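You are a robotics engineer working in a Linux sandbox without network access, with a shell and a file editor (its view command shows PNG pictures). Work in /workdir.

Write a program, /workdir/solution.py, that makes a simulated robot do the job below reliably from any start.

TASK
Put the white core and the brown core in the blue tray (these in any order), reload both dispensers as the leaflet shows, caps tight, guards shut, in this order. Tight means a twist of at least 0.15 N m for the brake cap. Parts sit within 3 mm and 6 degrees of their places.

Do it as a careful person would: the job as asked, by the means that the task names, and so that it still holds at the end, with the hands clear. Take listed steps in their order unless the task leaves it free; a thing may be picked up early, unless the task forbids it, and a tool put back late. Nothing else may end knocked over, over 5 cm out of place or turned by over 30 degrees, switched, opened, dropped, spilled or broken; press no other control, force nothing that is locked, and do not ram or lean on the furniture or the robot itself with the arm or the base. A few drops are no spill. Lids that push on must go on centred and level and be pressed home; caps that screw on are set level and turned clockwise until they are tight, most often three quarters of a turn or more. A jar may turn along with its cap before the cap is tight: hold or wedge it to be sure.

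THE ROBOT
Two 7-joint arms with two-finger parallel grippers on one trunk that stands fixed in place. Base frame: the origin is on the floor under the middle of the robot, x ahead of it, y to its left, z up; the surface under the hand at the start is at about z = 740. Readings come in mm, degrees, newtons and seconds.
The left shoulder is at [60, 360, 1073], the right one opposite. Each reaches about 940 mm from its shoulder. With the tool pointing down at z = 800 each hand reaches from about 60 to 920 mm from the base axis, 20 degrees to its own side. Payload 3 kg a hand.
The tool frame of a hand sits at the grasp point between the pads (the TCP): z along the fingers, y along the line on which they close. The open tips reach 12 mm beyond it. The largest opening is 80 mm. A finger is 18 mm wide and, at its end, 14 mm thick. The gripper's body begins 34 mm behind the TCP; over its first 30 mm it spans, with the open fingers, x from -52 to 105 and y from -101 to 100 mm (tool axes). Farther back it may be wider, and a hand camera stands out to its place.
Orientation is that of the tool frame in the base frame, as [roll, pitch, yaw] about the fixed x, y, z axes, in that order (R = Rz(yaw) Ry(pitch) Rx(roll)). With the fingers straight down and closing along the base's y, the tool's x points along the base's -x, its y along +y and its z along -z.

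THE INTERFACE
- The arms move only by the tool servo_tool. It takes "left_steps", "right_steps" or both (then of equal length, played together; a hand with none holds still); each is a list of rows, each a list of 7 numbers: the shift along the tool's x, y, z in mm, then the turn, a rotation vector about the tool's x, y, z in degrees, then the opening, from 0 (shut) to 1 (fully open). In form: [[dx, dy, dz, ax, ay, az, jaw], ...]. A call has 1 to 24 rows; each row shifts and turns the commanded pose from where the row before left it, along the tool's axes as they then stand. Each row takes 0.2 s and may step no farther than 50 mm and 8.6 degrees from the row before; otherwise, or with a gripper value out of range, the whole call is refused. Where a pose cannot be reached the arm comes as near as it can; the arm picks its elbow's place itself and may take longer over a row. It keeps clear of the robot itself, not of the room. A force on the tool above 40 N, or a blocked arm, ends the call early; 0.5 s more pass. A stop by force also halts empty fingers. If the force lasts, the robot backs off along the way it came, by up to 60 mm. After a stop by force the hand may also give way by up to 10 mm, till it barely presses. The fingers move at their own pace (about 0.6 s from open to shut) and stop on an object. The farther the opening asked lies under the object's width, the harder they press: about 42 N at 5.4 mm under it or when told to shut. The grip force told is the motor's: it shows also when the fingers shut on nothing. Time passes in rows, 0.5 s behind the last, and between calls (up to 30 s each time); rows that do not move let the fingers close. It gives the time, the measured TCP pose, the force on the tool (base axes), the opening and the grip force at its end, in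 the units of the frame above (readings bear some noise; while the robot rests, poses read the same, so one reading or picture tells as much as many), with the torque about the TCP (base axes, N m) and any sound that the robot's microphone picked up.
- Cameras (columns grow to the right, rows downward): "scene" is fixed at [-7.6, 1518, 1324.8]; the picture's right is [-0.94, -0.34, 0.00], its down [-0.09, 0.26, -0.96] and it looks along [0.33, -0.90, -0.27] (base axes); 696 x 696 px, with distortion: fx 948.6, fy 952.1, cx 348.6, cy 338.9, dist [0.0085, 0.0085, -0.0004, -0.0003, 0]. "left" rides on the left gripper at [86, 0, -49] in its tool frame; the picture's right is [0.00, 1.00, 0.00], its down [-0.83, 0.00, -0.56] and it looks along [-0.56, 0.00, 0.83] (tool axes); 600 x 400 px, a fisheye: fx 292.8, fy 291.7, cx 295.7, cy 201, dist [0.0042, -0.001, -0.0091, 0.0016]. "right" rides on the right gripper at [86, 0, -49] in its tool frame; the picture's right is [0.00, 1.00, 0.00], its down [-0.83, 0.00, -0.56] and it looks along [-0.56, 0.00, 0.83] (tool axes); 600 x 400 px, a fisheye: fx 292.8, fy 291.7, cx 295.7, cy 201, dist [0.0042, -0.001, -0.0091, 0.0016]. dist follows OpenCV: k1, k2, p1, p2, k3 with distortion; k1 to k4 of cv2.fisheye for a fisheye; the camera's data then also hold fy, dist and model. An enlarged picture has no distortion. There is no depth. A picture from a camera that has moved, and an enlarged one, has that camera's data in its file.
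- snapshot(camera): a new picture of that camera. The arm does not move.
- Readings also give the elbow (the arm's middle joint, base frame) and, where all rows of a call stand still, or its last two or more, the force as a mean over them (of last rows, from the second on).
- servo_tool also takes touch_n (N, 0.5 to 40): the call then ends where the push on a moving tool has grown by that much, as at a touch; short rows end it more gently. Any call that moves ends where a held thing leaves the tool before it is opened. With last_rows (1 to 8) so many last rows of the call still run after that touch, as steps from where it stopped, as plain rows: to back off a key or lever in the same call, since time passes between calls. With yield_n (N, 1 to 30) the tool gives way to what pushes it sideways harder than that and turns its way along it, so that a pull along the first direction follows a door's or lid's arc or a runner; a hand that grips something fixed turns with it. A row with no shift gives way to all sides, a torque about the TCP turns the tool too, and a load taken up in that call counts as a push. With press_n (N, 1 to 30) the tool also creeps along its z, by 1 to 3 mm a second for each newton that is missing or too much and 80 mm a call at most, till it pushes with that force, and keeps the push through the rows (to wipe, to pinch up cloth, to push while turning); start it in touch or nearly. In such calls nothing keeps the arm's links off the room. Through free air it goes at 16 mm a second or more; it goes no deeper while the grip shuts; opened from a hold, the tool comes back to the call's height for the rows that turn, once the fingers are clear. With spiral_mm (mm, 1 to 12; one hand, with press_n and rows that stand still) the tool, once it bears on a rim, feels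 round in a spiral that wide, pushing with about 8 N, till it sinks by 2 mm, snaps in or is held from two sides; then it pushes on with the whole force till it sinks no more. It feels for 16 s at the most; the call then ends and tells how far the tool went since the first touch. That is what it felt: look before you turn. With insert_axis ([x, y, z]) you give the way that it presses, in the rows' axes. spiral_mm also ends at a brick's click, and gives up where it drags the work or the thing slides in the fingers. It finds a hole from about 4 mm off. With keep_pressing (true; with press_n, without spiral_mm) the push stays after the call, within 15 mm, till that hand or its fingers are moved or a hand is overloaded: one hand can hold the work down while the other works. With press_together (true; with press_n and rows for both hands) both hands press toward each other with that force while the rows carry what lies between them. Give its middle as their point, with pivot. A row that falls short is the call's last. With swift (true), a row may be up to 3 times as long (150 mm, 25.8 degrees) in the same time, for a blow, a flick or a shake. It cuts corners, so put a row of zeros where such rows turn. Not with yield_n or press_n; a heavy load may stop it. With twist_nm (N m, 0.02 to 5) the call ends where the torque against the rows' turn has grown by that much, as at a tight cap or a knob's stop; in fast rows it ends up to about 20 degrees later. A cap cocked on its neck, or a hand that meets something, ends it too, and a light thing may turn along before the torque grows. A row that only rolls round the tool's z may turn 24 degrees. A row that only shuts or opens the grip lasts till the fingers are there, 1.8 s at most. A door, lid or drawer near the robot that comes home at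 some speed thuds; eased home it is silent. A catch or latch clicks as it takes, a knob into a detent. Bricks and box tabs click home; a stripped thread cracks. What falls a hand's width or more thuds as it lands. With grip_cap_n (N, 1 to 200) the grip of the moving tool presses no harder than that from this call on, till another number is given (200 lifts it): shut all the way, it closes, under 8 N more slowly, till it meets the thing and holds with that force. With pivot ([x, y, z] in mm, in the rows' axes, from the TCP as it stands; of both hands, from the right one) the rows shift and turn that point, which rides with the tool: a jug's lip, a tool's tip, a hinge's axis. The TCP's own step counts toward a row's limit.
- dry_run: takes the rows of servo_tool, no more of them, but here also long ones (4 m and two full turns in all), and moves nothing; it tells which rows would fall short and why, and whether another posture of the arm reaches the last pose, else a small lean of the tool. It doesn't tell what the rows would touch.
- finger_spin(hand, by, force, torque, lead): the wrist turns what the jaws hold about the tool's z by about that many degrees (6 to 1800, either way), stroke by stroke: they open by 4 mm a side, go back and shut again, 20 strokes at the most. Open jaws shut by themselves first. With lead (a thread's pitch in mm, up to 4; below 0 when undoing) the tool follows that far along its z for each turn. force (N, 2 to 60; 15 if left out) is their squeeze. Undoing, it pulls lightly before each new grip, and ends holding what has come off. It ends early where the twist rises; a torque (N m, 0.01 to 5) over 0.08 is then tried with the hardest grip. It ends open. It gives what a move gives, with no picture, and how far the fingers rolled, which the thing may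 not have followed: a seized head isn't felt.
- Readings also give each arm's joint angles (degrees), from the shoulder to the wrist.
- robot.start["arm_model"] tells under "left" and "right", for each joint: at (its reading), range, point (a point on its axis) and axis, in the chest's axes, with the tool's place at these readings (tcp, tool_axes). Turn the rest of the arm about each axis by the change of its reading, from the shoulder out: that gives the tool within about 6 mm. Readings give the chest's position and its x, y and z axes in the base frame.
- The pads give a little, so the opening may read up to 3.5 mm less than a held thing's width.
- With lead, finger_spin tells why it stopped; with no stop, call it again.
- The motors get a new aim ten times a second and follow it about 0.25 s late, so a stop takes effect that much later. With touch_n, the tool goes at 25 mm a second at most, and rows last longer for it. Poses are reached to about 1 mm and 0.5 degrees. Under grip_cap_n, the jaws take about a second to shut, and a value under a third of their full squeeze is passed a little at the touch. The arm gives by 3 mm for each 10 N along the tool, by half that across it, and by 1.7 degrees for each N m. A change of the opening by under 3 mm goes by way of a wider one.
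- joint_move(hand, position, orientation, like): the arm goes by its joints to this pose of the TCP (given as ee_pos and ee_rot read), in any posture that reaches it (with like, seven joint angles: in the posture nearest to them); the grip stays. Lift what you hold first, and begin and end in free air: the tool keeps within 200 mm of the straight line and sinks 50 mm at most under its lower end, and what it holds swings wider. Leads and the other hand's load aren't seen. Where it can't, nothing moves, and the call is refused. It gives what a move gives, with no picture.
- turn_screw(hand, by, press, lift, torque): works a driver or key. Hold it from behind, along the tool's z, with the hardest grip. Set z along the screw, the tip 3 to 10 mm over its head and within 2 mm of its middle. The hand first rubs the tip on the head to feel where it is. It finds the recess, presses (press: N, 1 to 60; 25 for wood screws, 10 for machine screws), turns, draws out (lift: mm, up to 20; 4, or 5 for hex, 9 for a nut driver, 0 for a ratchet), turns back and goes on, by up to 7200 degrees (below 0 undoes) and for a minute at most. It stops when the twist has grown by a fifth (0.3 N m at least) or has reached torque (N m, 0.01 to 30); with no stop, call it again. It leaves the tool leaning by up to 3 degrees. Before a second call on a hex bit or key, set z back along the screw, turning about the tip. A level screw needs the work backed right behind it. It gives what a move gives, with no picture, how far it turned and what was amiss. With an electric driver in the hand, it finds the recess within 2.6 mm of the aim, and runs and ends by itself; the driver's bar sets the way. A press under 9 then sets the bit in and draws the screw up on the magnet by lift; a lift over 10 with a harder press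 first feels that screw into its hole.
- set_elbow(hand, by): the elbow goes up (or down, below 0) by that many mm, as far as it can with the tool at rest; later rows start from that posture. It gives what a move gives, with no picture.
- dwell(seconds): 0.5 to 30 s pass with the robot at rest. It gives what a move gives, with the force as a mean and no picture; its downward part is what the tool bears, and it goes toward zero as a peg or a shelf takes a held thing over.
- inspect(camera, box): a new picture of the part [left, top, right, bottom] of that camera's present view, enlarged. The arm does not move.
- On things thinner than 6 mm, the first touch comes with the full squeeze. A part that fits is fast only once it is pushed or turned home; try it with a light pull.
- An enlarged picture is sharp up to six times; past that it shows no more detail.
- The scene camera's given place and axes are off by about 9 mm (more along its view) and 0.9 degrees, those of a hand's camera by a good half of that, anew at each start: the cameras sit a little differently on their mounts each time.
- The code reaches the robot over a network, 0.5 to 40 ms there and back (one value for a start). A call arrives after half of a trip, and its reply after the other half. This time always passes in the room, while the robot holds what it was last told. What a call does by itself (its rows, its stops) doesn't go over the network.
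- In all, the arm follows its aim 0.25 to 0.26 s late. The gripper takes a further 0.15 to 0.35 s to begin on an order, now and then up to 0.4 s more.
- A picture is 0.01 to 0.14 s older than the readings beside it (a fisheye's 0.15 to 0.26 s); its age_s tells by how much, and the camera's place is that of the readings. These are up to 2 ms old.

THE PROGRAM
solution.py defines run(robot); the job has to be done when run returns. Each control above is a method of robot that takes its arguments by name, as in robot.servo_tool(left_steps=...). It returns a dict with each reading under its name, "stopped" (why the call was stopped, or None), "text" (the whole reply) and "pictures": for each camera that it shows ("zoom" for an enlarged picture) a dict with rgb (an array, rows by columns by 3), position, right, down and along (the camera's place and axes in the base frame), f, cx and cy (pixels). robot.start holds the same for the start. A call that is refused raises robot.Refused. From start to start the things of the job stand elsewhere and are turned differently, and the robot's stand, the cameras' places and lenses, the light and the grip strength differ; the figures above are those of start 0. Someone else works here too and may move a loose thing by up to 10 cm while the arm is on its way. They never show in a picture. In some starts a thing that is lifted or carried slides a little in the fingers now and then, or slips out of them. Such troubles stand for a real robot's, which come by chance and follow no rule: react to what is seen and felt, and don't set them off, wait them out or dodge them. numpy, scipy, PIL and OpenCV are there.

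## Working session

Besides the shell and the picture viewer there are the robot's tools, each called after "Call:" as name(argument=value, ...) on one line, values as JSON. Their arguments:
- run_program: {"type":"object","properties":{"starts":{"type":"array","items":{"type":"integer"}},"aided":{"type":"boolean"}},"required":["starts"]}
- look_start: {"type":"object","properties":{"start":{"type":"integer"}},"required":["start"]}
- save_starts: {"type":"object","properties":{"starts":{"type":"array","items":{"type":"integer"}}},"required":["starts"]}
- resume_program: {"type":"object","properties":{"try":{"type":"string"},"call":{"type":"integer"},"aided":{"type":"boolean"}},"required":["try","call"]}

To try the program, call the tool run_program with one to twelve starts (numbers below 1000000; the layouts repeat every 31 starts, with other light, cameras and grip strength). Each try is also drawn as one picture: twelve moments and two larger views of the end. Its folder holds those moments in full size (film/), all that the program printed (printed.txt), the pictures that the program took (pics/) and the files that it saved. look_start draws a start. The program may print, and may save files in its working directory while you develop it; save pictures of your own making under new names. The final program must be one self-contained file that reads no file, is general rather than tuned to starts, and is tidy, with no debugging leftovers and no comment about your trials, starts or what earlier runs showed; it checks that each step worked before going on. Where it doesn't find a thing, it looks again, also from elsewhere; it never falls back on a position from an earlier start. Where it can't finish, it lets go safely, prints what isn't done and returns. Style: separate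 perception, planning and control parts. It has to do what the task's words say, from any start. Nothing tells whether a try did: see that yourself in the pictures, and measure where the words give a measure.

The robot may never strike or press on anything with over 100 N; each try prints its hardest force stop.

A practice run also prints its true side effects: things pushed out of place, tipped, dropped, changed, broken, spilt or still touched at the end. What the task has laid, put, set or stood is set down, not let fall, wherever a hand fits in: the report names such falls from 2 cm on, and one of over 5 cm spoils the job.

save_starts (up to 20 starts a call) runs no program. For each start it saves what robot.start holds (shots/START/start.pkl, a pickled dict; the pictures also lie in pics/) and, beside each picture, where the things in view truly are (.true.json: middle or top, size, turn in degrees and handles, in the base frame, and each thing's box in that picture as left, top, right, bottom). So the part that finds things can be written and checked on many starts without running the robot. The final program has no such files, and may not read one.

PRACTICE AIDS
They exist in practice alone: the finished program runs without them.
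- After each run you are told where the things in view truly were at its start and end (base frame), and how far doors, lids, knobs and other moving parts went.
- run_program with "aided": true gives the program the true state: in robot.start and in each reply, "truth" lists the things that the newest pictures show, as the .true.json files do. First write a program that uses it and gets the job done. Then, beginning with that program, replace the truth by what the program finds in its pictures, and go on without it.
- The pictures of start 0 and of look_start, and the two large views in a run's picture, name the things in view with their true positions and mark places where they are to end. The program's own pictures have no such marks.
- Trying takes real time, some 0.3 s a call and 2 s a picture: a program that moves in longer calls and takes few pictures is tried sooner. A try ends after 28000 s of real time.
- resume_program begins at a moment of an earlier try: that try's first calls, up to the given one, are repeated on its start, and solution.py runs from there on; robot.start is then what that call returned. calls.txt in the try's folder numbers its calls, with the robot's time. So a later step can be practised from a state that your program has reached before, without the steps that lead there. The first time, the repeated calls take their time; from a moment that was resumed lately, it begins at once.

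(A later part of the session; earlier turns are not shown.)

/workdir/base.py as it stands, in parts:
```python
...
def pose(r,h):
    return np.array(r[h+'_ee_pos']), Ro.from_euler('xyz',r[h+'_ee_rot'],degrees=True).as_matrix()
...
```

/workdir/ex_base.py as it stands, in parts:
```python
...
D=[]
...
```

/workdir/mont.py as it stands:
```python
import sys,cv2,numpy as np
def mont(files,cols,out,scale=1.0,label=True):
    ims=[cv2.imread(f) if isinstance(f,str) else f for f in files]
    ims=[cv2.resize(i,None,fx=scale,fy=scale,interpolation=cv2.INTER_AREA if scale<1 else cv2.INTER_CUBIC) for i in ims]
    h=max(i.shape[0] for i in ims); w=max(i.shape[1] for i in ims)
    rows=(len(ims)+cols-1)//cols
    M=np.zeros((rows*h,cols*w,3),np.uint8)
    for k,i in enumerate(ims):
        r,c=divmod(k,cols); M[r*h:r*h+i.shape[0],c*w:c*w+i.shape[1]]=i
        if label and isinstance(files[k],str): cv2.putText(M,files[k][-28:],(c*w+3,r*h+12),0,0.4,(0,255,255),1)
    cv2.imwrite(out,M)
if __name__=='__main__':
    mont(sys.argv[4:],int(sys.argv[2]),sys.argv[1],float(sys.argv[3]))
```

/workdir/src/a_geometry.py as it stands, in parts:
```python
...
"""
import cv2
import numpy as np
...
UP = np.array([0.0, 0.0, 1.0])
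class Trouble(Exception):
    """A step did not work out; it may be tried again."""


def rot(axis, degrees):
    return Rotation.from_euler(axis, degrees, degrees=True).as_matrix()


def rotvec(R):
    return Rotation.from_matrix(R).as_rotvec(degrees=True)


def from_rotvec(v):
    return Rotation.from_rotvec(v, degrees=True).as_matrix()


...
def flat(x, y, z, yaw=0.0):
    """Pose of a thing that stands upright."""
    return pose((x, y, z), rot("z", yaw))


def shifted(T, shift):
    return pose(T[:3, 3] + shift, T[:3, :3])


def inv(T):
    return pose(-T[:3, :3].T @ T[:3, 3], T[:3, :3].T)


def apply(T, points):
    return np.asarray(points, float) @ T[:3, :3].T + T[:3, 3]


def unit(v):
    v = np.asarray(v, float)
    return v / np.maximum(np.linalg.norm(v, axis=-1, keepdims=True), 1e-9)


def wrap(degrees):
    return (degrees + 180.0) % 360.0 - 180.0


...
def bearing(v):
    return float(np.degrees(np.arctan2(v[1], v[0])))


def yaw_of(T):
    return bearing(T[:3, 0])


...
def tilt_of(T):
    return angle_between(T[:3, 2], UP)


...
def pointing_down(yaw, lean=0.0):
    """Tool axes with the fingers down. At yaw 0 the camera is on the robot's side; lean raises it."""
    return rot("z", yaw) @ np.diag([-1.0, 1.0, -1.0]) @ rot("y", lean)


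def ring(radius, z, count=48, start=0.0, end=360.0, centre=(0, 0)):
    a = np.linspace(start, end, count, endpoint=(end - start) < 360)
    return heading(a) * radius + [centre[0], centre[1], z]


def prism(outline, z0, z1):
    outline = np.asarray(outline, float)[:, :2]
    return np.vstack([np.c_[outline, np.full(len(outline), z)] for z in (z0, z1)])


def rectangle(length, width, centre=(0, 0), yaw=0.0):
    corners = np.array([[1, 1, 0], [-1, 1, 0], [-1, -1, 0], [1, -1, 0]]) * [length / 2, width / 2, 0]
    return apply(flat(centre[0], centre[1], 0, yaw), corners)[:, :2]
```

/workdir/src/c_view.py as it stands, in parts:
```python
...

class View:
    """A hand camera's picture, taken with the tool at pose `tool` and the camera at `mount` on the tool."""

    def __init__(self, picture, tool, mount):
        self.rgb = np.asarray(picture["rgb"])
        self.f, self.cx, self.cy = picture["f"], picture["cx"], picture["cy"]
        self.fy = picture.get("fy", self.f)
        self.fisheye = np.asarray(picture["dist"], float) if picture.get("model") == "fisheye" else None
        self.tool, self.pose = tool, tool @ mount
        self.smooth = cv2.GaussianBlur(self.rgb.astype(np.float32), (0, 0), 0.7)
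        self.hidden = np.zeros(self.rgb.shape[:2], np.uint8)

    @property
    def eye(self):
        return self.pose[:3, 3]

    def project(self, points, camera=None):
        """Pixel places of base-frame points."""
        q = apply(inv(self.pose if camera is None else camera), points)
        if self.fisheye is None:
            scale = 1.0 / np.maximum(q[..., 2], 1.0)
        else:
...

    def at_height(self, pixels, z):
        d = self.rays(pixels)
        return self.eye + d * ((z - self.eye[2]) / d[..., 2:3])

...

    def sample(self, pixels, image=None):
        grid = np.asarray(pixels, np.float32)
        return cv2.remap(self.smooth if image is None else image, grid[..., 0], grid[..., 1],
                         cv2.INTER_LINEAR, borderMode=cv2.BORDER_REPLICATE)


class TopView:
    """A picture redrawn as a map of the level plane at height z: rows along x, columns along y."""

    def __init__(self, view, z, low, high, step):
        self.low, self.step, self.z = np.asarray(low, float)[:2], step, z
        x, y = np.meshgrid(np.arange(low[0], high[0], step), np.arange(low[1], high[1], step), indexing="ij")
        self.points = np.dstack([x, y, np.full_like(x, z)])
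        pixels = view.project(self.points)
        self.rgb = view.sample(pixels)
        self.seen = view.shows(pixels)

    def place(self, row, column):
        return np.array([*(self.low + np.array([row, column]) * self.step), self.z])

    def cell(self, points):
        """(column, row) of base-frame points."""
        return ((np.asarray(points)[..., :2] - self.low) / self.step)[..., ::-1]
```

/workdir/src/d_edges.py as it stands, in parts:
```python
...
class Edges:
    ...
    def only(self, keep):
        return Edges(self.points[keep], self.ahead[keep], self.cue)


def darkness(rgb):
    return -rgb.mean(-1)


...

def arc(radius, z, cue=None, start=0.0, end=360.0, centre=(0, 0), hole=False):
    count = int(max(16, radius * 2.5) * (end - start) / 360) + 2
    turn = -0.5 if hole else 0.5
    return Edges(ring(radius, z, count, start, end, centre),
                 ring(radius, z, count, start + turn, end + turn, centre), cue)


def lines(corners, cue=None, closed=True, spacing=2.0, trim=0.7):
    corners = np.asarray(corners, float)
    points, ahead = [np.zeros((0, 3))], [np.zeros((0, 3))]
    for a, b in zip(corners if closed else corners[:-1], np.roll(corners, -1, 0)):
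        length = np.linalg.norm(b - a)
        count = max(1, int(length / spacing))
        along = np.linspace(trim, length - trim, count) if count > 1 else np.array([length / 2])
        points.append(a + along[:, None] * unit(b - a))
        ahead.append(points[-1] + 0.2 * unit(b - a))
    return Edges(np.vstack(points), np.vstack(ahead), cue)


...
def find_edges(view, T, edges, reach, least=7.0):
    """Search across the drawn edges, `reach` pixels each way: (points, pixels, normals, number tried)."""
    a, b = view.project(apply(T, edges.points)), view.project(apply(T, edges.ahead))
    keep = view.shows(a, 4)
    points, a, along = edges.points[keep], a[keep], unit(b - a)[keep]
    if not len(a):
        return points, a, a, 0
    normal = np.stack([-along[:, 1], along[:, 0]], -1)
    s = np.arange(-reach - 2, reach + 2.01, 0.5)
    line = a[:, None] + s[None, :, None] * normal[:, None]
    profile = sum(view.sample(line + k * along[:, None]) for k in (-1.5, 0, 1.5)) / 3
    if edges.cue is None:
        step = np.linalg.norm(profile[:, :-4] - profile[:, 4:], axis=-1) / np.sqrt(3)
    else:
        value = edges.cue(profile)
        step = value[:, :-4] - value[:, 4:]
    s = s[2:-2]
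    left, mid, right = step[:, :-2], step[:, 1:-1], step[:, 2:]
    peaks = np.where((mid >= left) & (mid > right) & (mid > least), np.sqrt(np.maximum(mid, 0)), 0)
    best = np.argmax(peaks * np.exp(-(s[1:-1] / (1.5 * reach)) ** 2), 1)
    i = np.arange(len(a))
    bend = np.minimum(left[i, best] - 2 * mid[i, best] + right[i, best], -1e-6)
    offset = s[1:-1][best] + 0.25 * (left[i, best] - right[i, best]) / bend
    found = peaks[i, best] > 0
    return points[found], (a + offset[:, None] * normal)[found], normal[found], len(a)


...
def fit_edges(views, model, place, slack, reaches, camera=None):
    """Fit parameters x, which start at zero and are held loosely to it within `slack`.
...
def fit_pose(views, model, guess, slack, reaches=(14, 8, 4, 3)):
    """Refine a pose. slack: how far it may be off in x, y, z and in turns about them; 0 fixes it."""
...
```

```bash
cd /workdir; ls -la --time-style=full-iso runs/022*/ runs/023*/ 2>/dev/null | grep -E "calls|film.png|printed|:$"; mkdir -p old; mv t[1-9].py base.py cal0.pkl old/; cp -r src old/src0
cat > src/b_parts.py <<'E'


# ======================================================================== the parts
# A solid is the vertex array of a convex block; a part is a list of solids in its own frame,
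# whose origin is the middle of its foot.


def disc(radius, z0, z1, centre=(0, 0)):
    return prism(ring(radius, 0, 24 if radius < 20 else 60, centre=centre), z0, z1)


def strip(one_side, other_side, z0, z1):
    """Blocks that fill the space between two lines of equally many points."""
    a, b = np.asarray(one_side, float), np.asarray(other_side, float)
    return [prism([a[i], a[i + 1], b[i + 1], b[i]], z0, z1) for i in range(len(a) - 1)]


def band(inner, outer, z0, z1, start=0.0, end=359.99):
    count = int((end - start) / 15) + 2
    return strip(ring(inner, 0, count, start, end), ring(outer, 0, count, start, end), z0, z1)


def box(x, y, z):
    return prism([(x[0], y[0]), (x[1], y[0]), (x[1], y[1]), (x[0], y[1])], *z)


TABLE_Z = 740.0

# The board's frame is that of the right-hand nest, on the board's top, with x toward the leaflet.
BOARD_THICKNESS = 12.2
BOARD_SLAB = box((-55, 145), (-152, 264), (-BOARD_THICKNESS, 0))
NEST_Y = {"teal": 0.0, "orange": 190.0}
NEST_DOT, NEST_DOT_RADIUS = (114.9, 47.95), 15.9
NEST_STOPS = ([apply(flat(0, 0, 0, a), np.vstack([box((44.6, 53), (-8, 8), (0, 0))[:4],
                                                  box((46.5, 53), (-8, 8), (7.5, 7.5))[:4]]))
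               for a in (70, 145, -145, -70)]
              + [np.vstack([disc(4.4, 0, 6.7, peg), ring(3.1, 8.9, 24, centre=peg)])
                 for peg in ((103.4, 17.2), (109.9, -32.7))])
BOARD_STOPS = [stop + [0, y, 0] for y in NEST_Y.values() for stop in NEST_STOPS]
LEAFLET = [box((146 + 4 * i, 345), (-165, 268), (-BOARD_THICKNESS, 7.0 * i)) for i in range(38)]
WALL_X, SILL_X, SILL_Z = 340.0, 280.0, 285.0

# A dispenser's frame is in the middle of its hub, with x toward the blade.
SEAT_Z = 12.0
HUB_TOP, STUD_TOP = 46.0, 61.0
PIN, PIN_TOP = (86.8, 3.6), 46.0
HINGE = (92.0, -21.2)
PLATE_X = (25, 35, 42, 52, 60, 68, 80, 89, 93, 105, 119)
PLATE = [disc(43.9, 0, 3.7)] + strip(
    np.c_[PLATE_X, (35, 28.3, 23.2, 19.6, 16.8, 15.6, 16.5, 17.1, 16.0, 7.1, -0.3)],
    np.c_[PLATE_X, (-33, -29.7, -27.9, -26.3, -25.4, -24.7, -23.7, -25.3, -26.3, -27, -24)], 0, 3.7)
HUB = [s for a in (0, 180) for s in band(33.7, 36.9, 0, 44.6, a - 52, a + 52)]
NOSE = prism([(132.3, -9), (120.5, -3), (104.5, -19.5), (104.7, -26.5), (116.3, -26.5)], 0, 50)
FITTINGS = [disc(7, 0, 46.6), disc(3, 0, STUD_TOP), disc(3, 0, PIN_TOP, PIN), disc(8, 5, 51, HINGE)]

# The guard in the frame of its hinge, as it stands at GUARD_OPEN degrees; at 0 it is home.
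GUARD_OPEN, GUARD_TOP = 70.0, 49.5
GUARD_FACE = np.array([(13, 3.2), (10.6, -33.8), (7.7, -68.8), (6.3, -78.8), (4.3, -88.8), (1.2, -98.8),
                       (-3.7, -108.8), (-9, -116.3), (-14.5, -122.8)])
GUARD = strip(GUARD_FACE, GUARD_FACE - [2.2, 0], SEAT_Z, GUARD_TOP)

CORE_INNER, CORE_OUTER, CORE_HEIGHT = 37.8, 42.5, 36.0
ROLL_INNER, ROLL_OUTER, ROLL_HEIGHT = 38.1, 60.0, 35.0
ROLLER_RADIUS, ROLLER_HEIGHT = 8.5, 36.0
CAP_RADIUS, KNOB_RADIUS, CAP_HEIGHT = 43.0, 15.0, 23.0
TRAY_SIZE, TRAY_HEIGHT, TRAY_FLOOR = (215.0, 115.0), 30.0, 4.0
RACK_SIZE, RACK_HEIGHT = (100.0, 44.0), 14.0

SOLIDS = {
    "dispenser": PLATE + HUB + [NOSE] + FITTINGS,
    "core": band(CORE_INNER, CORE_OUTER, 0, CORE_HEIGHT),
    "roll": band(ROLL_INNER, ROLL_OUTER, 0, ROLL_HEIGHT),
    "roller": [disc(ROLLER_RADIUS, 0, ROLLER_HEIGHT)],
    "cap": [disc(CAP_RADIUS, 0, 3), disc(KNOB_RADIUS, 0, CAP_HEIGHT)],
    "tray": strip(rectangle(*TRAY_SIZE)[[0, 1, 2, 3, 0]],
                  rectangle(TRAY_SIZE[0] - 6, TRAY_SIZE[1] - 6)[[0, 1, 2, 3, 0]], 0, TRAY_HEIGHT),
    "rack": [prism(rectangle(*RACK_SIZE), 0, RACK_HEIGHT)] + [disc(2.5, 0, 27, (x, 0)) for x in (-28, 28)],
}


def guard_frame(angle):
    return flat(*HINGE, 0, angle - GUARD_OPEN)


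class Thing:
    """A loose part: its kind and colour, and its pose once it has been seen."""

    def __init__(self, colour, kind, T=None):
        self.colour, self.kind, self.pose = colour, kind, T
        self.guard = GUARD_OPEN if kind == "dispenser" else None
        self.done = False

    def __str__(self):
        return f"the {self.colour} {self.kind}"

    def guard_solids(self):
        return [] if self.guard is None else [apply(guard_frame(self.guard), s) for s in GUARD]

    def solids(self, T=None):
        """In the base frame, for the thing where it is or at pose T."""
        return [apply(self.pose if T is None else T, s) for s in SOLIDS[self.kind] + self.guard_solids()]

    def middle(self, T=None):
        centre = {"dispenser": (42, -5, 25), "cap": (0, 0, 10)}.get(self.kind, (0, 0, 18))
        return apply(self.pose if T is None else T, centre)

    @property
    def radius(self):
        return {"dispenser": 95, "core": 48, "roll": 65, "roller": 22, "cap": 46, "tray": 125, "rack": 56}[self.kind]


# The hand in the tool frame. The camera's axes are right, down and along its view.
TIP = 12.0
FULL_OPENING = 80.0
CAMERA_MOUNT = pose((86, 0, -49), rot("y", -34.23) @ rot("z", 90))


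def hand_boxes(opening):
    """(x range, y range, z range) of the blocks of the hand and wrist."""
    finger = [((-9, 9), (0, 14.2), (-6, TIP)), ((-9.5, 9.5), (5, 19.5), (-14, -6)),
              ((-10, 10), (9, 25.5), (-35, -14))]
    fingers = [(x, sorted(side * (np.array(y) + opening / 2)), z) for x, y, z in finger for side in (1, -1)]
    return fingers + [((-20, 20), (-101, 101), (-112, -34.6)), ((-53, -20), (-18, 18), (-82, -45)),
                      ((70, 108), (-13, 13), (-82, -49)), ((20, 70), (-13, 13), (-112, -75)),
                      ((-45, 45), (-45, 45), (-125, -105)), ((-80, 80), (-80, 80), (-260, -125))]
E
python3 - <<'E'
s=open('src/c_view.py').read()
a=s.index('class View:'); b=s.index('    @property\n    def eye')
s=s[:a]+'''class View:
    """A hand camera's picture, with the tool's pose, the camera's pose on the tool and the fingers' opening."""

    def __init__(self, picture, tool, mount, opening):
        self.rgb = np.asarray(picture["rgb"])
        self.f, self.cx, self.cy = picture["f"], picture["cx"], picture["cy"]
        self.fy = picture.get("fy", self.f)
        self.fisheye = np.asarray(picture["dist"], float) if picture.get("model") == "fisheye" else None
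        self.tool, self.pose = tool, tool @ mount
        self.smooth = cv2.GaussianBlur(self.rgb.astype(np.float32), (0, 0), 0.7)
        self.free_range = self.range_to_hand(opening)

'''+s[b:]
a=s.index('    def at_height'); b=s.index('    def sample')
s=s[:a]+'''    def range_to_hand(self, opening):
        """For every fourth pixel, how far the camera sees before it meets its own hand."""
        h, w = self.rgb.shape[:2]
        pixels = np.dstack(np.meshgrid(np.arange(1.5, w + 2, 4), np.arange(1.5, h + 2, 4)))
        rays = self.rays(pixels)
        direction, origin = rays @ self.tool[:3, :3] + 1e-9, apply(inv(self.tool), self.eye)
        free = np.full(pixels.shape[:2], np.inf)
        for block in hand_boxes(opening)[:7]:
            meets = (np.array(block) + [-2.0, 2.0] - origin[:, None]) / direction[..., None]
            enters, leaves = meets.min(-1).max(-1), meets.max(-1).min(-1)
            free = np.where((enters < leaves) & (enters > 0), np.minimum(free, enters), free)
        if self.fisheye is not None:
            free[np.hypot(pixels[..., 0] - self.cx, pixels[..., 1] - self.cy) > 1.03 * w / 2] = 0
        return free

    def shows(self, points, margin=2):
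        """Which points lie in the picture and are not behind the hand."""
        h, w = self.rgb.shape[:2]
        offset = np.asarray(points, float) - self.eye
        u, v = np.moveaxis(self.project(points), -1, 0)
        inside = (u >= margin) & (u < w - 1 - margin) & (v >= margin) & (v < h - 1 - margin)
        free = self.free_range[np.clip(v, 0, h - 1).astype(int) // 4, np.clip(u, 0, w - 1).astype(int) // 4]
        return inside & (offset @ self.pose[:3, 2] > 1) & (np.linalg.norm(offset, axis=-1) < free)

    def pixel_size(self, point):
        """How many mm a pixel spans there."""
        return float(np.linalg.norm(point - self.eye) / self.f)

    def mask(self, solids):
        """The pixels that these base-frame solids cover."""
        covered = np.zeros(self.rgb.shape[:2], np.uint8)
        for solid in solids:
            if ((solid - self.eye) @ self.pose[:3, 2]).min() > 5:
                corners = np.clip(self.project(solid), -4000, 4000) * 8
                cv2.fillConvexPoly(covered, cv2.convexHull(corners.astype(np.int32)), 1, shift=3)
        return covered

'''+s[b:]
a=s.index('class TopView')
s=s[:a]+'''class Grid:
    """Square cells over a part of the table: rows run along x, columns along y."""

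    def __init__(self, low, high, step):
        self.low, self.step = np.asarray(low, float)[:2], step
        self.shape = tuple(np.ceil((np.asarray(high)[:2] - self.low) / step).astype(int) + 1)

    def points(self, z):
        rows, columns = np.indices(self.shape)
        return self.place(rows, columns, np.full(self.shape, float(z)))

    def place(self, row, column, z):
        return np.stack([self.low[0] + row * self.step, self.low[1] + column * self.step, z], -1)

    def cells(self, points):
        """Row and column indices of base-frame points."""
        index = np.rint((np.asarray(points)[..., :2] - self.low) / self.step).astype(int)
        return tuple(np.moveaxis(np.clip(index, 0, np.array(self.shape) - 1), -1, 0))

    def fill(self, image, solid, value):
        """Paint the cells under a convex solid."""
        corners = (solid[:, :2] - self.low)[:, ::-1] / self.step * 8
        cv2.fillConvexPoly(image, cv2.convexHull(np.rint(corners).astype(np.int32)), value, shift=3)
'''
open('src/c_view.py','w').write(s)

s=open('src/d_edges.py').read()
a=s.index('def darkness'); b=s.index('def arc(')
s=s[:a]+s[b:]
a=s.index('def lines('); b=s.index('    if not len(a):')
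s=s[:a]+'''def loop(corners, cue=None, spacing=2.0):
    """Points at even steps along a closed line."""
    corners = np.vstack([corners, corners[:1]])
    travelled = np.r_[0, np.cumsum(np.linalg.norm(np.diff(corners, axis=0), axis=1))]
    stations = np.arange(spacing / 2, travelled[-1], spacing)
    side = np.searchsorted(travelled, stations) - 1
    along = unit(corners[side + 1] - corners[side])
    points = corners[side] + along * (stations - travelled[side])[:, None]
    return Edges(points, points + 0.2 * along, cue)


def across(view, T, edges):
    """Pixel places of edge points, and the unit steps along the edge and out of it."""
    at = view.project(apply(T, edges.points))
    along = unit(view.project(apply(T, edges.ahead)) - at)
    return at, along, np.stack([-along[:, 1], along[:, 0]], -1)


def silhouette(solids, T, view, cue=None, covers=(), spacing=2.0):
    """The outline of a group of solids, less what lies against other solids (`covers`, in the base frame)."""
    rims = []
    for solid in solids:
        pixels = view.project(apply(T, solid)).astype(np.float32)
        rims.append(loop(solid[cv2.convexHull(pixels, clockwise=True, returnPoints=False)[:, 0]], spacing=spacing))
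    edges = Edges(np.vstack([r.points for r in rims]), np.vstack([r.ahead for r in rims]), cue)
    at, _, outward = across(view, T, edges)
    covered = view.mask([apply(T, s) for s in solids] + list(covers))
    return edges.only(view.sample((at + 2.5 * outward)[None], covered)[0] == 0)


def find_edges(view, T, edges, reach, least=6.0):
    """Search across the drawn edges, `reach` pixels each way: (points, pixels, normals, number tried)."""
    edges = edges.only(view.shows(apply(T, edges.points), 4))
    points = edges.points
    a, along, normal = across(view, T, edges)
'''+s[b:]
s=s.replace("    normal = np.stack([-along[:, 1], along[:, 0]], -1)\n    s = np.arange","    s = np.arange")
open('src/d_edges.py','w').write(s)
E
python3 - <<'E'
exec(open('/workdir/dev.py').read())
print(CAMERA_MOUNT)
E
```

```text
runs/022_start1/:
-rw-r--r--  1 agent agent     55 1970-01-01 00:00:00.000000000 +0000 calls.txt
-rw-r--r--  1 agent agent 824936 1970-01-01 00:00:00.000000000 +0000 film.png
-rw-r--r--  1 agent agent    676 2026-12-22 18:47:59.671310169 +0000 printed.txt
runs/022_start2/:
-rw-r--r--  1 agent agent     55 1970-01-01 00:00:00.000000000 +0000 calls.txt
-rw-r--r--  1 agent agent 862194 1970-01-01 00:00:00.000000000 +0000 film.png
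-rw-r--r--  1 agent agent    677 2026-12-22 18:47:59.869797291 +0000 printed.txt
[[  0.    -0.83  -0.56  86.  ]
 [  1.     0.     0.     0.  ]
 [  0.    -0.56   0.83 -49.  ]
 [  0.     0.     0.     1.  ]]
```

```bash
cd /workdir; python3 - <<'E'
s=open('src/a_geometry.py').read()
s=s.replace('''def ring(radius''','''def tool_yaw(T):
    return bearing(T[:3, 1]) - 90.0


def raised(T, height):
    return shifted(T, UP * height)


def ring(radius''')
s=s.replace('''    """A step did not work out; it may be tried again."""
''','''    """A step did not work out; it may be tried again."""


class Dropped(Trouble):
    """The thing in the hand has left it."""
''')
open('src/a_geometry.py','w').write(s)
E
cat > src/e_looks.py <<'E'


# ======================================================================== perception: how the parts look


def darkness(rgb):
    return -rgb.mean(-1)


def brightness(rgb):
    return rgb.mean(-1)


def channels(red, green, blue):
    return lambda rgb: rgb @ np.array([red, green, blue], np.float32)


TINT = {"orange": channels(0.7, -0.7, 0), "teal": channels(-0.7, 0.35, 0.35), "purple": channels(0, -0.7, 0.7),
        "blue": channels(-0.7, 0, 0.7)}


def board_edges(T, view):
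    dots = [arc(NEST_DOT_RADIUS, 0, TINT[colour], centre=np.add(NEST_DOT, (0, y))) for colour, y in NEST_Y.items()]
    return dots + [silhouette(BOARD_STOPS, T, view, darkness)]
E
cat > src/f_find.py <<'E'


# ======================================================================== perception: finding things


class Scene:
    """What is known of the table: the board's pose and the loose things."""

    def __init__(self, board):
        self.board, self.things = board, []

    @property
    def table_z(self):
        return self.board[2, 3] - BOARD_THICKNESS

    def nest(self, colour):
        return self.board @ flat(0, NEST_Y[colour], 0)


def from_above(view, grid, z):
    """A picture redrawn as a map of the level plane at height z, and the cells that it shows."""
    points = grid.points(z)
    return view.sample(view.project(points)), view.shows(points)


def dark_spots(rgb, size):
    """How much darker than its surroundings each cell is, from 0 to 1."""
    grey = rgb.mean(-1)
    return 1 - grey / (cv2.morphologyEx(grey, cv2.MORPH_CLOSE, np.ones((size, size), np.uint8)) + 5)


def match(evidence, grid, inside, outside, yaws):
    """Slide a pattern of points over a map: per cell the best mean inside less mean outside, and its yaw."""
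    half = int(np.linalg.norm(np.vstack([inside, outside])[:, :2], axis=1).max() / grid.step) + 2
    small = Grid((-half * grid.step,) * 2, (half * grid.step,) * 2, grid.step)
    best, best_yaw = np.full(grid.shape, -np.inf), np.zeros(grid.shape)
    for yaw in yaws:
        kernel = np.zeros((2 * half + 1,) * 2, np.float32)
        for points, weight in ((inside, 1.0), (outside, -1.0)):
            np.add.at(kernel, small.cells(apply(flat(0, 0, 0, yaw), points)), weight / len(points))
        score = cv2.filter2D(evidence.astype(np.float32), -1, kernel, borderType=cv2.BORDER_CONSTANT)
        best_yaw[score > best] = yaw
        best = np.maximum(best, score)
    return best, best_yaw


def peaks(score, yaws, grid, z, count, apart):
    """The best few separate places in a score map, as (score, pose)."""
    score, found = score.astype(np.float32), []
    for _ in range(count):
        row, column = np.unravel_index(np.argmax(score), score.shape)
        found.append((float(score[row, column]), flat(*grid.place(row, column, z), yaws[row, column])))
        cv2.circle(score, (int(column), int(row)), int(apart / grid.step), -1.0, -1)
    return found


def find_board(views):
    """The board's rough pose from the dark stops of its nests, or None."""
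    grid, z = Grid((350, -450), (1000, 450), 2.0), TABLE_Z + BOARD_THICKNESS
    stops = np.array([stop.mean(0) for stop in BOARD_STOPS])
    around = np.vstack([ring(17, 0, 8, centre=stop) for stop in stops])
    fits = []
    for view in views:
        rgb, seen = from_above(view, grid, z + 4)
        evidence = cv2.GaussianBlur(dark_spots(rgb, 13) * seen, (0, 0), 1.0)
        for _, guess in peaks(*match(evidence, grid, stops, around, np.arange(-30, 30.1, 1.5)), grid, z, 3, 20):
            fits.append(fit_pose([view], board_edges, guess, (8, 8, 4, 0, 0, 3), (5, 3, 3)))
    best = max(fits, key=lambda fit: fit.count)
    return best.pose if best.count > 100 and best.share > 0.4 else None


def calibrate(views_by_hand, board):
    """Fit the board's pose and each camera's place on its hand together: (fit, camera mounts)."""
    slot = {id(view): 4 + 6 * i for i, views in enumerate(views_by_hand) for view in views}

    def mount(x, i):
        return CAMERA_MOUNT @ pose(x[i:i + 3], from_rotvec(x[i + 3:i + 6]))

    def place(x):
        return flat(board[0, 3] + x[0], board[1, 3] + x[1], TABLE_Z + BOARD_THICKNESS + x[2], yaw_of(board) + x[3])

    views = sum(views_by_hand, [])
    fit = fit_edges(views, board_edges, place, [10, 10, 1.0, 3] + [4, 4, 4, 0.7, 0.7, 0.7] * len(views_by_hand),
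                    (12, 9, 6, 4, 3, 3), lambda x, view: view.tool @ mount(x, slot[id(view)]))
    fit.pose = place(fit.x)
    return fit, [mount(fit.x, 4 + 6 * i) for i in range(len(views_by_hand))]
E
cat > src/g_plan.py <<'E'


# ======================================================================== planning: reach and room

MARGINS = (2, 4, 7, 12)
TRAVEL_HEIGHT = 72.0  # over the table: clears every loose thing, wherever it stands


class Reach:
    """Where one arm can put its tool."""

    def __init__(self, shoulder):
        self.shoulder, self.side = shoulder, np.sign(shoulder[1])

    def middle_yaw(self, T):
        """The tool's yaw there with the wrist in the middle of its roll."""
        return bearing(apply(T, (0, 0, -207)) - self.shoulder) - 45 * self.side

    def unwound_yaw(self, T):
        return self.middle_yaw(T) + wrap(tool_yaw(T) - self.middle_yaw(T))

    def spare(self, T):
        """What is left of the arm's stretch (mm) or of the wrist's roll (degrees); below 0 it is out of reach."""
        to_shoulder = self.shoulder - apply(T, (0, 0, -207))
        sideways = to_shoulder - (to_shoulder @ T[:3, 2]) * T[:3, 2]
        stretch = np.linalg.norm(to_shoulder - 88 * unit(sideways))
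        return min(707 - stretch, stretch - 270, 142 - abs(wrap(tool_yaw(T) - self.middle_yaw(T))))

    def line(self, a, b, step, turn):
        """Poses along the straight way from a (left out) to b, turning the way that the wrist allows."""
        yaw_a, yaw_b = self.unwound_yaw(a), self.unwound_yaw(b)
        rest = rot("z", -yaw_a) @ a[:3, :3]
        tip = rotvec(rest.T @ rot("z", -yaw_b) @ b[:3, :3])
        count = np.ceil(max(np.linalg.norm(b[:3, 3] - a[:3, 3]) / step,
                            (abs(yaw_b - yaw_a) + np.linalg.norm(tip)) / turn, 1))
        return [pose(a[:3, 3] + f * (b[:3, 3] - a[:3, 3]),
                     rot("z", yaw_a + f * (yaw_b - yaw_a)) @ rest @ from_rotvec(f * tip))
                for f in np.arange(1, count + 1) / count]


@lru_cache(maxsize=None)
def hand_points(opening):
    """Points on the hand's surface, in the tool frame."""
    points = []
    for i, block in enumerate(hand_boxes(opening)):
        spacing = 4.5 if i < 6 else 9 if i < 10 else 25
        x, y, z = (np.linspace(a, b, int((b - a) / spacing) + 2) for a, b in block)
        cube = np.stack(np.meshgrid(x, y, z[-5:], indexing="ij"), -1)
        skin = np.ones(cube.shape[:3], bool)
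        skin[1:-1, 1:-1, :-1] = False
        points.append(cube[skin])
    return np.vstack(points)


def skin_points(solids):
    """Points along the lower and upper rims of upright solids."""
    return np.vstack([loop(rim, spacing=4.0).points for solid in solids for rim in np.split(solid, 2)])


class Relief:
    """A height map of the table with some solids on it, grown by each of the safety margins."""

    def __init__(self, scene, solids, margins=MARGINS):
        self.scene, self.grid = scene, Grid((150, -750), (1150, 800), 1.0)
        ground = np.full(self.grid.shape, scene.table_z, np.float32)
        self.grid.fill(ground, apply(scene.board, BOARD_SLAB), scene.board[2, 3])
        tops = np.zeros_like(ground)
        fixed = BOARD_STOPS + LEAFLET + [box((WALL_X, 900), (-1500, 1500), (0, 2000))]
        for solid in sorted([apply(scene.board, s) for s in fixed] + list(solids), key=lambda s: s[:, 2].max()):
            self.grid.fill(tops, solid, solid[:, 2].max())
        self.maps = {m: cv2.dilate(np.maximum(ground, tops + m / 2),
                                   cv2.getStructuringElement(cv2.MORPH_ELLIPSE, (2 * m + 1,) * 2)) for m in margins}

    def lift_needed(self, points, margin):
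        """How far these points must rise to be clear; below 0 they are."""
        local = apply(inv(self.scene.board), points)
        if np.any((local[:, 0] > SILL_X) & (local[:, 2] > SILL_Z)):
            return np.inf
        return float((self.maps[margin][self.grid.cells(points)] - points[:, 2]).max())

    def clearance(self, points):
        """The widest margin that these points keep, or 0."""
        return next((m for m in sorted(self.maps, reverse=True) if self.lift_needed(points, m) <= 0), 0)


def safe_height(relief, T, points):
    """The lowest height of the tool at which it, with these points, can pass over this place."""
    points = apply(T, points)
    return T[2, 3] + max(relief.lift_needed(points, MARGINS[-1]),
                         relief.scene.table_z + TRAVEL_HEIGHT - points[:, 2].min())


def plan_route(reach, relief, start, goal, points):
    """Corners of a way from start to goal: up, across at a safe height, and down."""
    middle = (start[:3, 3] + goal[:3, 3]) / 2
    ways = [[start, goal]]
    for back in (0, 80, 160):
        via = middle - back * unit([*(middle - reach.shoulder)[:2], 0])
        ways.append([start, pose(via, start[:3, :3]), pose(via, goal[:3, :3]), goal])
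    best, least = None, np.inf
    for way in ways:
        samples = [start] + [T for a, b in zip(way, way[1:]) for T in reach.line(a, b, 12, 5)]
        height = max(safe_height(relief, T, points) for T in samples)
        if not np.isfinite(height):
            continue
        short = max(-reach.spare(raised(T, max(0, height - T[2, 3]))) for T in samples)
        cost = 4 * max(height, min(start[2, 3], goal[2, 3])) + 4 * len(samples) + 40 * max(0, short - 8)
        if cost < least:
            best, least = [raised(T, max(0, height - T[2, 3])) for T in way] + [goal], cost
    if best is None:
        raise Trouble("there is no free way for the arm")
    return best


def viewpoint(point, distance, yaw, lean):
    """The tool pose whose camera sees a point from this distance, clear of the fingers."""
    R = pointing_down(yaw, lean)
    return pose(point - distance * R @ rot("y", -20) @ UP - R @ CAMERA_MOUNT[:3, 3], R)


def plan_look(reach, relief, point, distance, yaw, lean):
    """A pose for a picture of a point, as near to the wished yaw and lean as reach and room allow."""
    hand = hand_points(FULL_OPENING)
    for turn, other in sorted(product(range(-180, 180, 15), range(-35, 25, 5)),
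                              key=lambda c: abs(c[0]) / 4 + abs(c[1] - lean)):
        T = viewpoint(point, distance, yaw + turn, other)
        if reach.spare(T) > 0 and safe_height(relief, T, hand) <= T[2, 3]:
            return T
    return None
E
cat > src/i_control.py <<'E'


# ======================================================================== control

ROWS_PER_CALL = 24
ROW_TURN = 8.3


class Rig:
    """The robot with its latest readings."""

    def __init__(self, robot):
        self.robot, self.reading = robot, robot.start
        self.left, self.right = Arm(self, "left"), Arm(self, "right")
        self.arms = (self.left, self.right)

    def other(self, arm):
        return self.right if arm is self.left else self.left

    def play(self, rows_by_arm, **options):
        """Send rows to one arm or both. True if a touch or twist that was asked for ended them."""
        count = max(len(rows) for rows in rows_by_arm.values())
        for first in range(0, count, ROWS_PER_CALL):
            steps = {f"{arm.side}_steps": (rows + [arm.row()] * (count - len(rows)))[first:first + ROWS_PER_CALL]
                     for arm, rows in rows_by_arm.items()}
            self.reading = self.robot.servo_tool(**steps, **options)
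            stopped = self.reading["stopped"]
            if not stopped:
                continue
            if "left the tool" in stopped:
                raise Dropped("it slipped out of the fingers")
            if options:
                return True
            raise Trouble(f"the arm was stopped ({stopped})")
        return False


class Arm:
    """One arm with its gripper and camera."""

    def __init__(self, rig, side):
        self.rig, self.side, self.mount = rig, side, CAMERA_MOUNT
        start = rig.reading
        chest = pose(start["chest position"], np.array(start["chest axes"]).T)
        self.reach = Reach(apply(chest, start["arm_model"][side]["point"][0]))
        self.opening = FULL_OPENING

    def read(self, name):
        return np.asarray(self.rig.reading[f"{self.side}_{name}"], float)

    @property
    def pose(self):
        return pose(self.read("ee_pos"), rot("xyz", self.read("ee_rot")))

    @property
    def width(self):
        return float(self.read("width"))

    def row(self, shift=(0, 0, 0), turn=(0, 0, 0)):
        return [float(v) for v in (*shift, *turn, self.opening / FULL_OPENING)]

    def rows(self, corners, step):
        """Rows from where the tool is through these poses, with a short rest at each."""
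        rows, here = [], self.pose
        for corner in corners:
            if rows and np.allclose(corner, here, atol=0.01):
                continue
            for T in self.reach.line(here, corner, step, ROW_TURN):
                change, here = inv(here) @ T, T
                rows.append(self.row(change[:3, 3], rotvec(change[:3, :3])))
            rows.append(self.row())
        return rows

    def move(self, *corners, step=45.0):
        """Through free air."""
        for _ in range(3):
            self.rig.play({self: self.rows(corners, step)})
            corners = corners[-1:]
            if np.linalg.norm(self.pose[:3, 3] - corners[0][:3, 3]) < 6:
                return
        raise Trouble(f"the {self.side} arm fell short")

    def feel(self, *corners, force=4.0, step=5.0):
        """Slowly, up to a touch; True if there was one."""
        return self.rig.play({self: self.rows(corners, step)}, touch_n=force)

    def snapshot(self):
        picture = self.rig.robot.snapshot(camera=self.side)["pictures"][self.side]
        return View(picture, self.pose, self.mount, self.width)
E
cat > ex.py <<'E'

import pickle,time
np.set_printoptions(precision=2,suppress=True,linewidth=200)
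def run(robot):
    t0=time.time()
    rig=Rig(robot); D=[]
    def snap(arm,tag):
        r=robot.snapshot(camera=arm.side); p=r['pictures'][arm.side]
        D.append(dict(h=arm.side,tag=tag,pic=p,T=arm.pose,w=arm.width,truth=r.get('truth')))
        return View(p,arm.pose,arm.mount,arm.width)
    rig.play({a:a.rows([pose((520,190*a.reach.side,1020),pointing_down(0))],45) for a in rig.arms})
    V={a:[snap(a,'first')] for a in rig.arms}
    board=find_board(sum(V.values(),[]))
    scene=Scene(board); relief=Relief(scene,[]); hand=hand_points(80.)
    def go(a,T): return a.rows(plan_route(a.reach,relief,a.pose,T,hand),45)
    def at(x,y,lean): 
        R=pointing_down(0,lean); return pose(apply(board,(x,y,320))-R@CAMERA_MOUNT[:3,3],R)
    S={rig.left:[],rig.right:[]}
    for l,r in ((at(-170,200,20),at(-170,-130,20)),(at(-170,440,20),at(-170,-360,20)),(at(10,450,5),at(10,-330,5))):
        rig.play({rig.left:go(rig.left,l),rig.right:go(rig.right,r)})
        for a in rig.arms: snap(a,'survey')
    for a in (rig.left,rig.right):
        s=a.reach.side
        for yaw,lean in ((-80,0),(-165,-5),(-45,-20),(0,20),(60,-5)):
            T=plan_look(a.reach,relief,apply(board,(30,95+25*s,0)),270,yaw*s,lean)
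            rig.play({a:go(a,T)}); V[a].append(snap(a,'cal'))
            print(round(tool_yaw(T)),round(tilt_of(T@pose(R=rot('x',180)))),round(np.linalg.norm(T[:3,3]-a.pose[:3,3])),end='; ')
        if a is rig.left: rig.play({a:go(a,pose((400,430,1020),pointing_down(0)))})
    pickle.dump(dict(D=D,board=board,start=robot.start.get('truth')),open('D.pkl','wb'))
    fit,m=calibrate(list(V.values()),board)
    print(round(fit.share,2),fit.count,fit.pose[:3,3],round(yaw_of(fit.pose),2),fit.x[4:],round(t0)%10000,round(time.time()-t0))
E
sed -i 's/^import cv2$/from functools import lru_cache\nfrom itertools import product\n\nimport cv2/' src/a_geometry.py
cat > t1.py <<'E'
from dev import *
import time
for s in range(0,40):
    d=pickle.load(open(f'shots/{s}/start.pkl','rb')); t=time.time()
    V=[View(d['pictures'][h],pose(d[h+'_ee_pos'],rot('xyz',d[h+'_ee_rot'])),CAMERA_MOUNT,80) for h in('left','right')]
    b=find_board(V); f=b is not None and fit_pose(V,board_edges,b,(8,8,4,0,0,3),(5,3,3))
    print(s,b is not None and (b[:3,3],round(yaw_of(b),1),f.count,round(f.share,2)),round(time.time()-t,1))
E
python3 t1.py
```

```text
0 (array([ 644.77, -136.54,  751.98]), -0.2, 534, 0.64) 1.9
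1 (array([693.05,  14.01, 746.95]), 0.0, 502, 0.61) 2.1
2 (array([737.81, -87.67, 755.34]), 0.0, 450, 0.54) 1.8
3 (array([744.6 , -87.86, 743.78]), 0.0, 520, 0.67) 1.9
4 (array([541.44, -87.8 , 752.6 ]), -0.1, 671, 0.91) 1.7
5 (array([ 581.1 , -139.35,  763.14]), -0.3, 455, 0.54) 1.7
6 (array([639.48, -34.66, 751.29]), -0.1, 806, 0.97) 1.7
7 (array([684.69,  66.48, 752.63]), 0.4, 504, 0.61) 1.6
8 (array([695.9 , -31.74, 763.21]), 0.3, 449, 0.54) 1.6
9 (array([688.89, -83.94, 746.4 ]), -0.4, 529, 0.63) 1.6
10 (array([684.74,   9.74, 752.93]), 0.3, 595, 0.72) 1.7
11 (array([637.59, -89.2 , 754.91]), 0.1, 636, 0.76) 1.8
12 (array([691.51,  12.99, 748.19]), 0.0, 506, 0.61) 1.4
13 (array([547.94, -86.75, 750.06]), -0.1, 429, 0.52) 1.6
14 (array([643.64, -83.  , 756.65]), -0.3, 583, 0.69) 1.8
15 (array([693.03, -92.88, 758.7 ]), 0.2, 443, 0.53) 1.7
16 (array([650.99, -38.25, 744.34]), 0.0, 760, 0.91) 1.6
17 (array([741.71, -30.05, 741.51]), -0.1, 637, 0.76) 1.7
18 (array([540.7 , -81.64, 763.05]), -0.1, 525, 0.67) 1.7
19 (array([529.55, -84.61, 750.93]), -0.8, 437, 0.53) 1.3
20 (array([695.96, -38.24, 751.17]), 0.3, 633, 0.76) 1.6
21 (array([791.52, -81.15, 742.1 ]), 0.5, 439, 0.57) 1.7
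22 (array([648.83, -84.1 , 757.78]), 0.2, 413, 0.49) 1.9
23 (array([640.  , -88.65, 752.18]), -0.4, 719, 0.88) 1.3
24 (array([647.1 , -31.32, 753.24]), 0.2, 723, 0.86) 1.6
25 (array([696.52,  17.79, 742.  ]), 0.5, 716, 0.86) 1.8
26 (array([640.2 , -83.27, 755.29]), -0.1, 644, 0.77) 1.7
27 (array([ 601.91, -133.07,  744.82]), -0.0, 559, 0.67) 1.9
28 (array([ 596.9 , -131.26,  743.67]), -0.4, 740, 0.94) 1.4
29 (array([640.74, -35.83, 747.67]), -0.3, 601, 0.72) 1.9
30 (array([649.1 , -82.99, 747.78]), 0.0, 824, 0.99) 1.5
31 (array([ 635.76, -136.33,  755.55]), -0.0, 634, 0.76) 1.4
32 (array([697.48,   9.52, 740.14]), -0.2, 425, 0.53) 1.7
33 (array([731.5 , -82.82, 750.43]), 0.2, 452, 0.56) 1.7
34 (array([739.95, -82.83, 750.72]), 0.1, 496, 0.59) 1.8
35 (array([545.57, -82.78, 749.28]), -0.2, 497, 0.59) 1.4
36 (array([ 586.64, -137.22,  746.71]), -0.5, 549, 0.66) 1.9
37 (array([642.76, -29.89, 753.56]), 0.1, 623, 0.75) 1.6
38 (array([693.54,  70.05, 748.23]), 0.6, 666, 0.8) 1.9
39 (array([689.86, -35.45, 758.89]), -0.1, 539, 0.65) 1.6
```

```bash
cd /workdir; sed -i 's/\[4, 4, 4, 0.7, 0.7, 0.7\]/[5, 5, 8, 0.7, 0.7, 0.7]/' src/f_find.py; cat src/*.py ex.py > solution.py
```

```text
(no output)
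```

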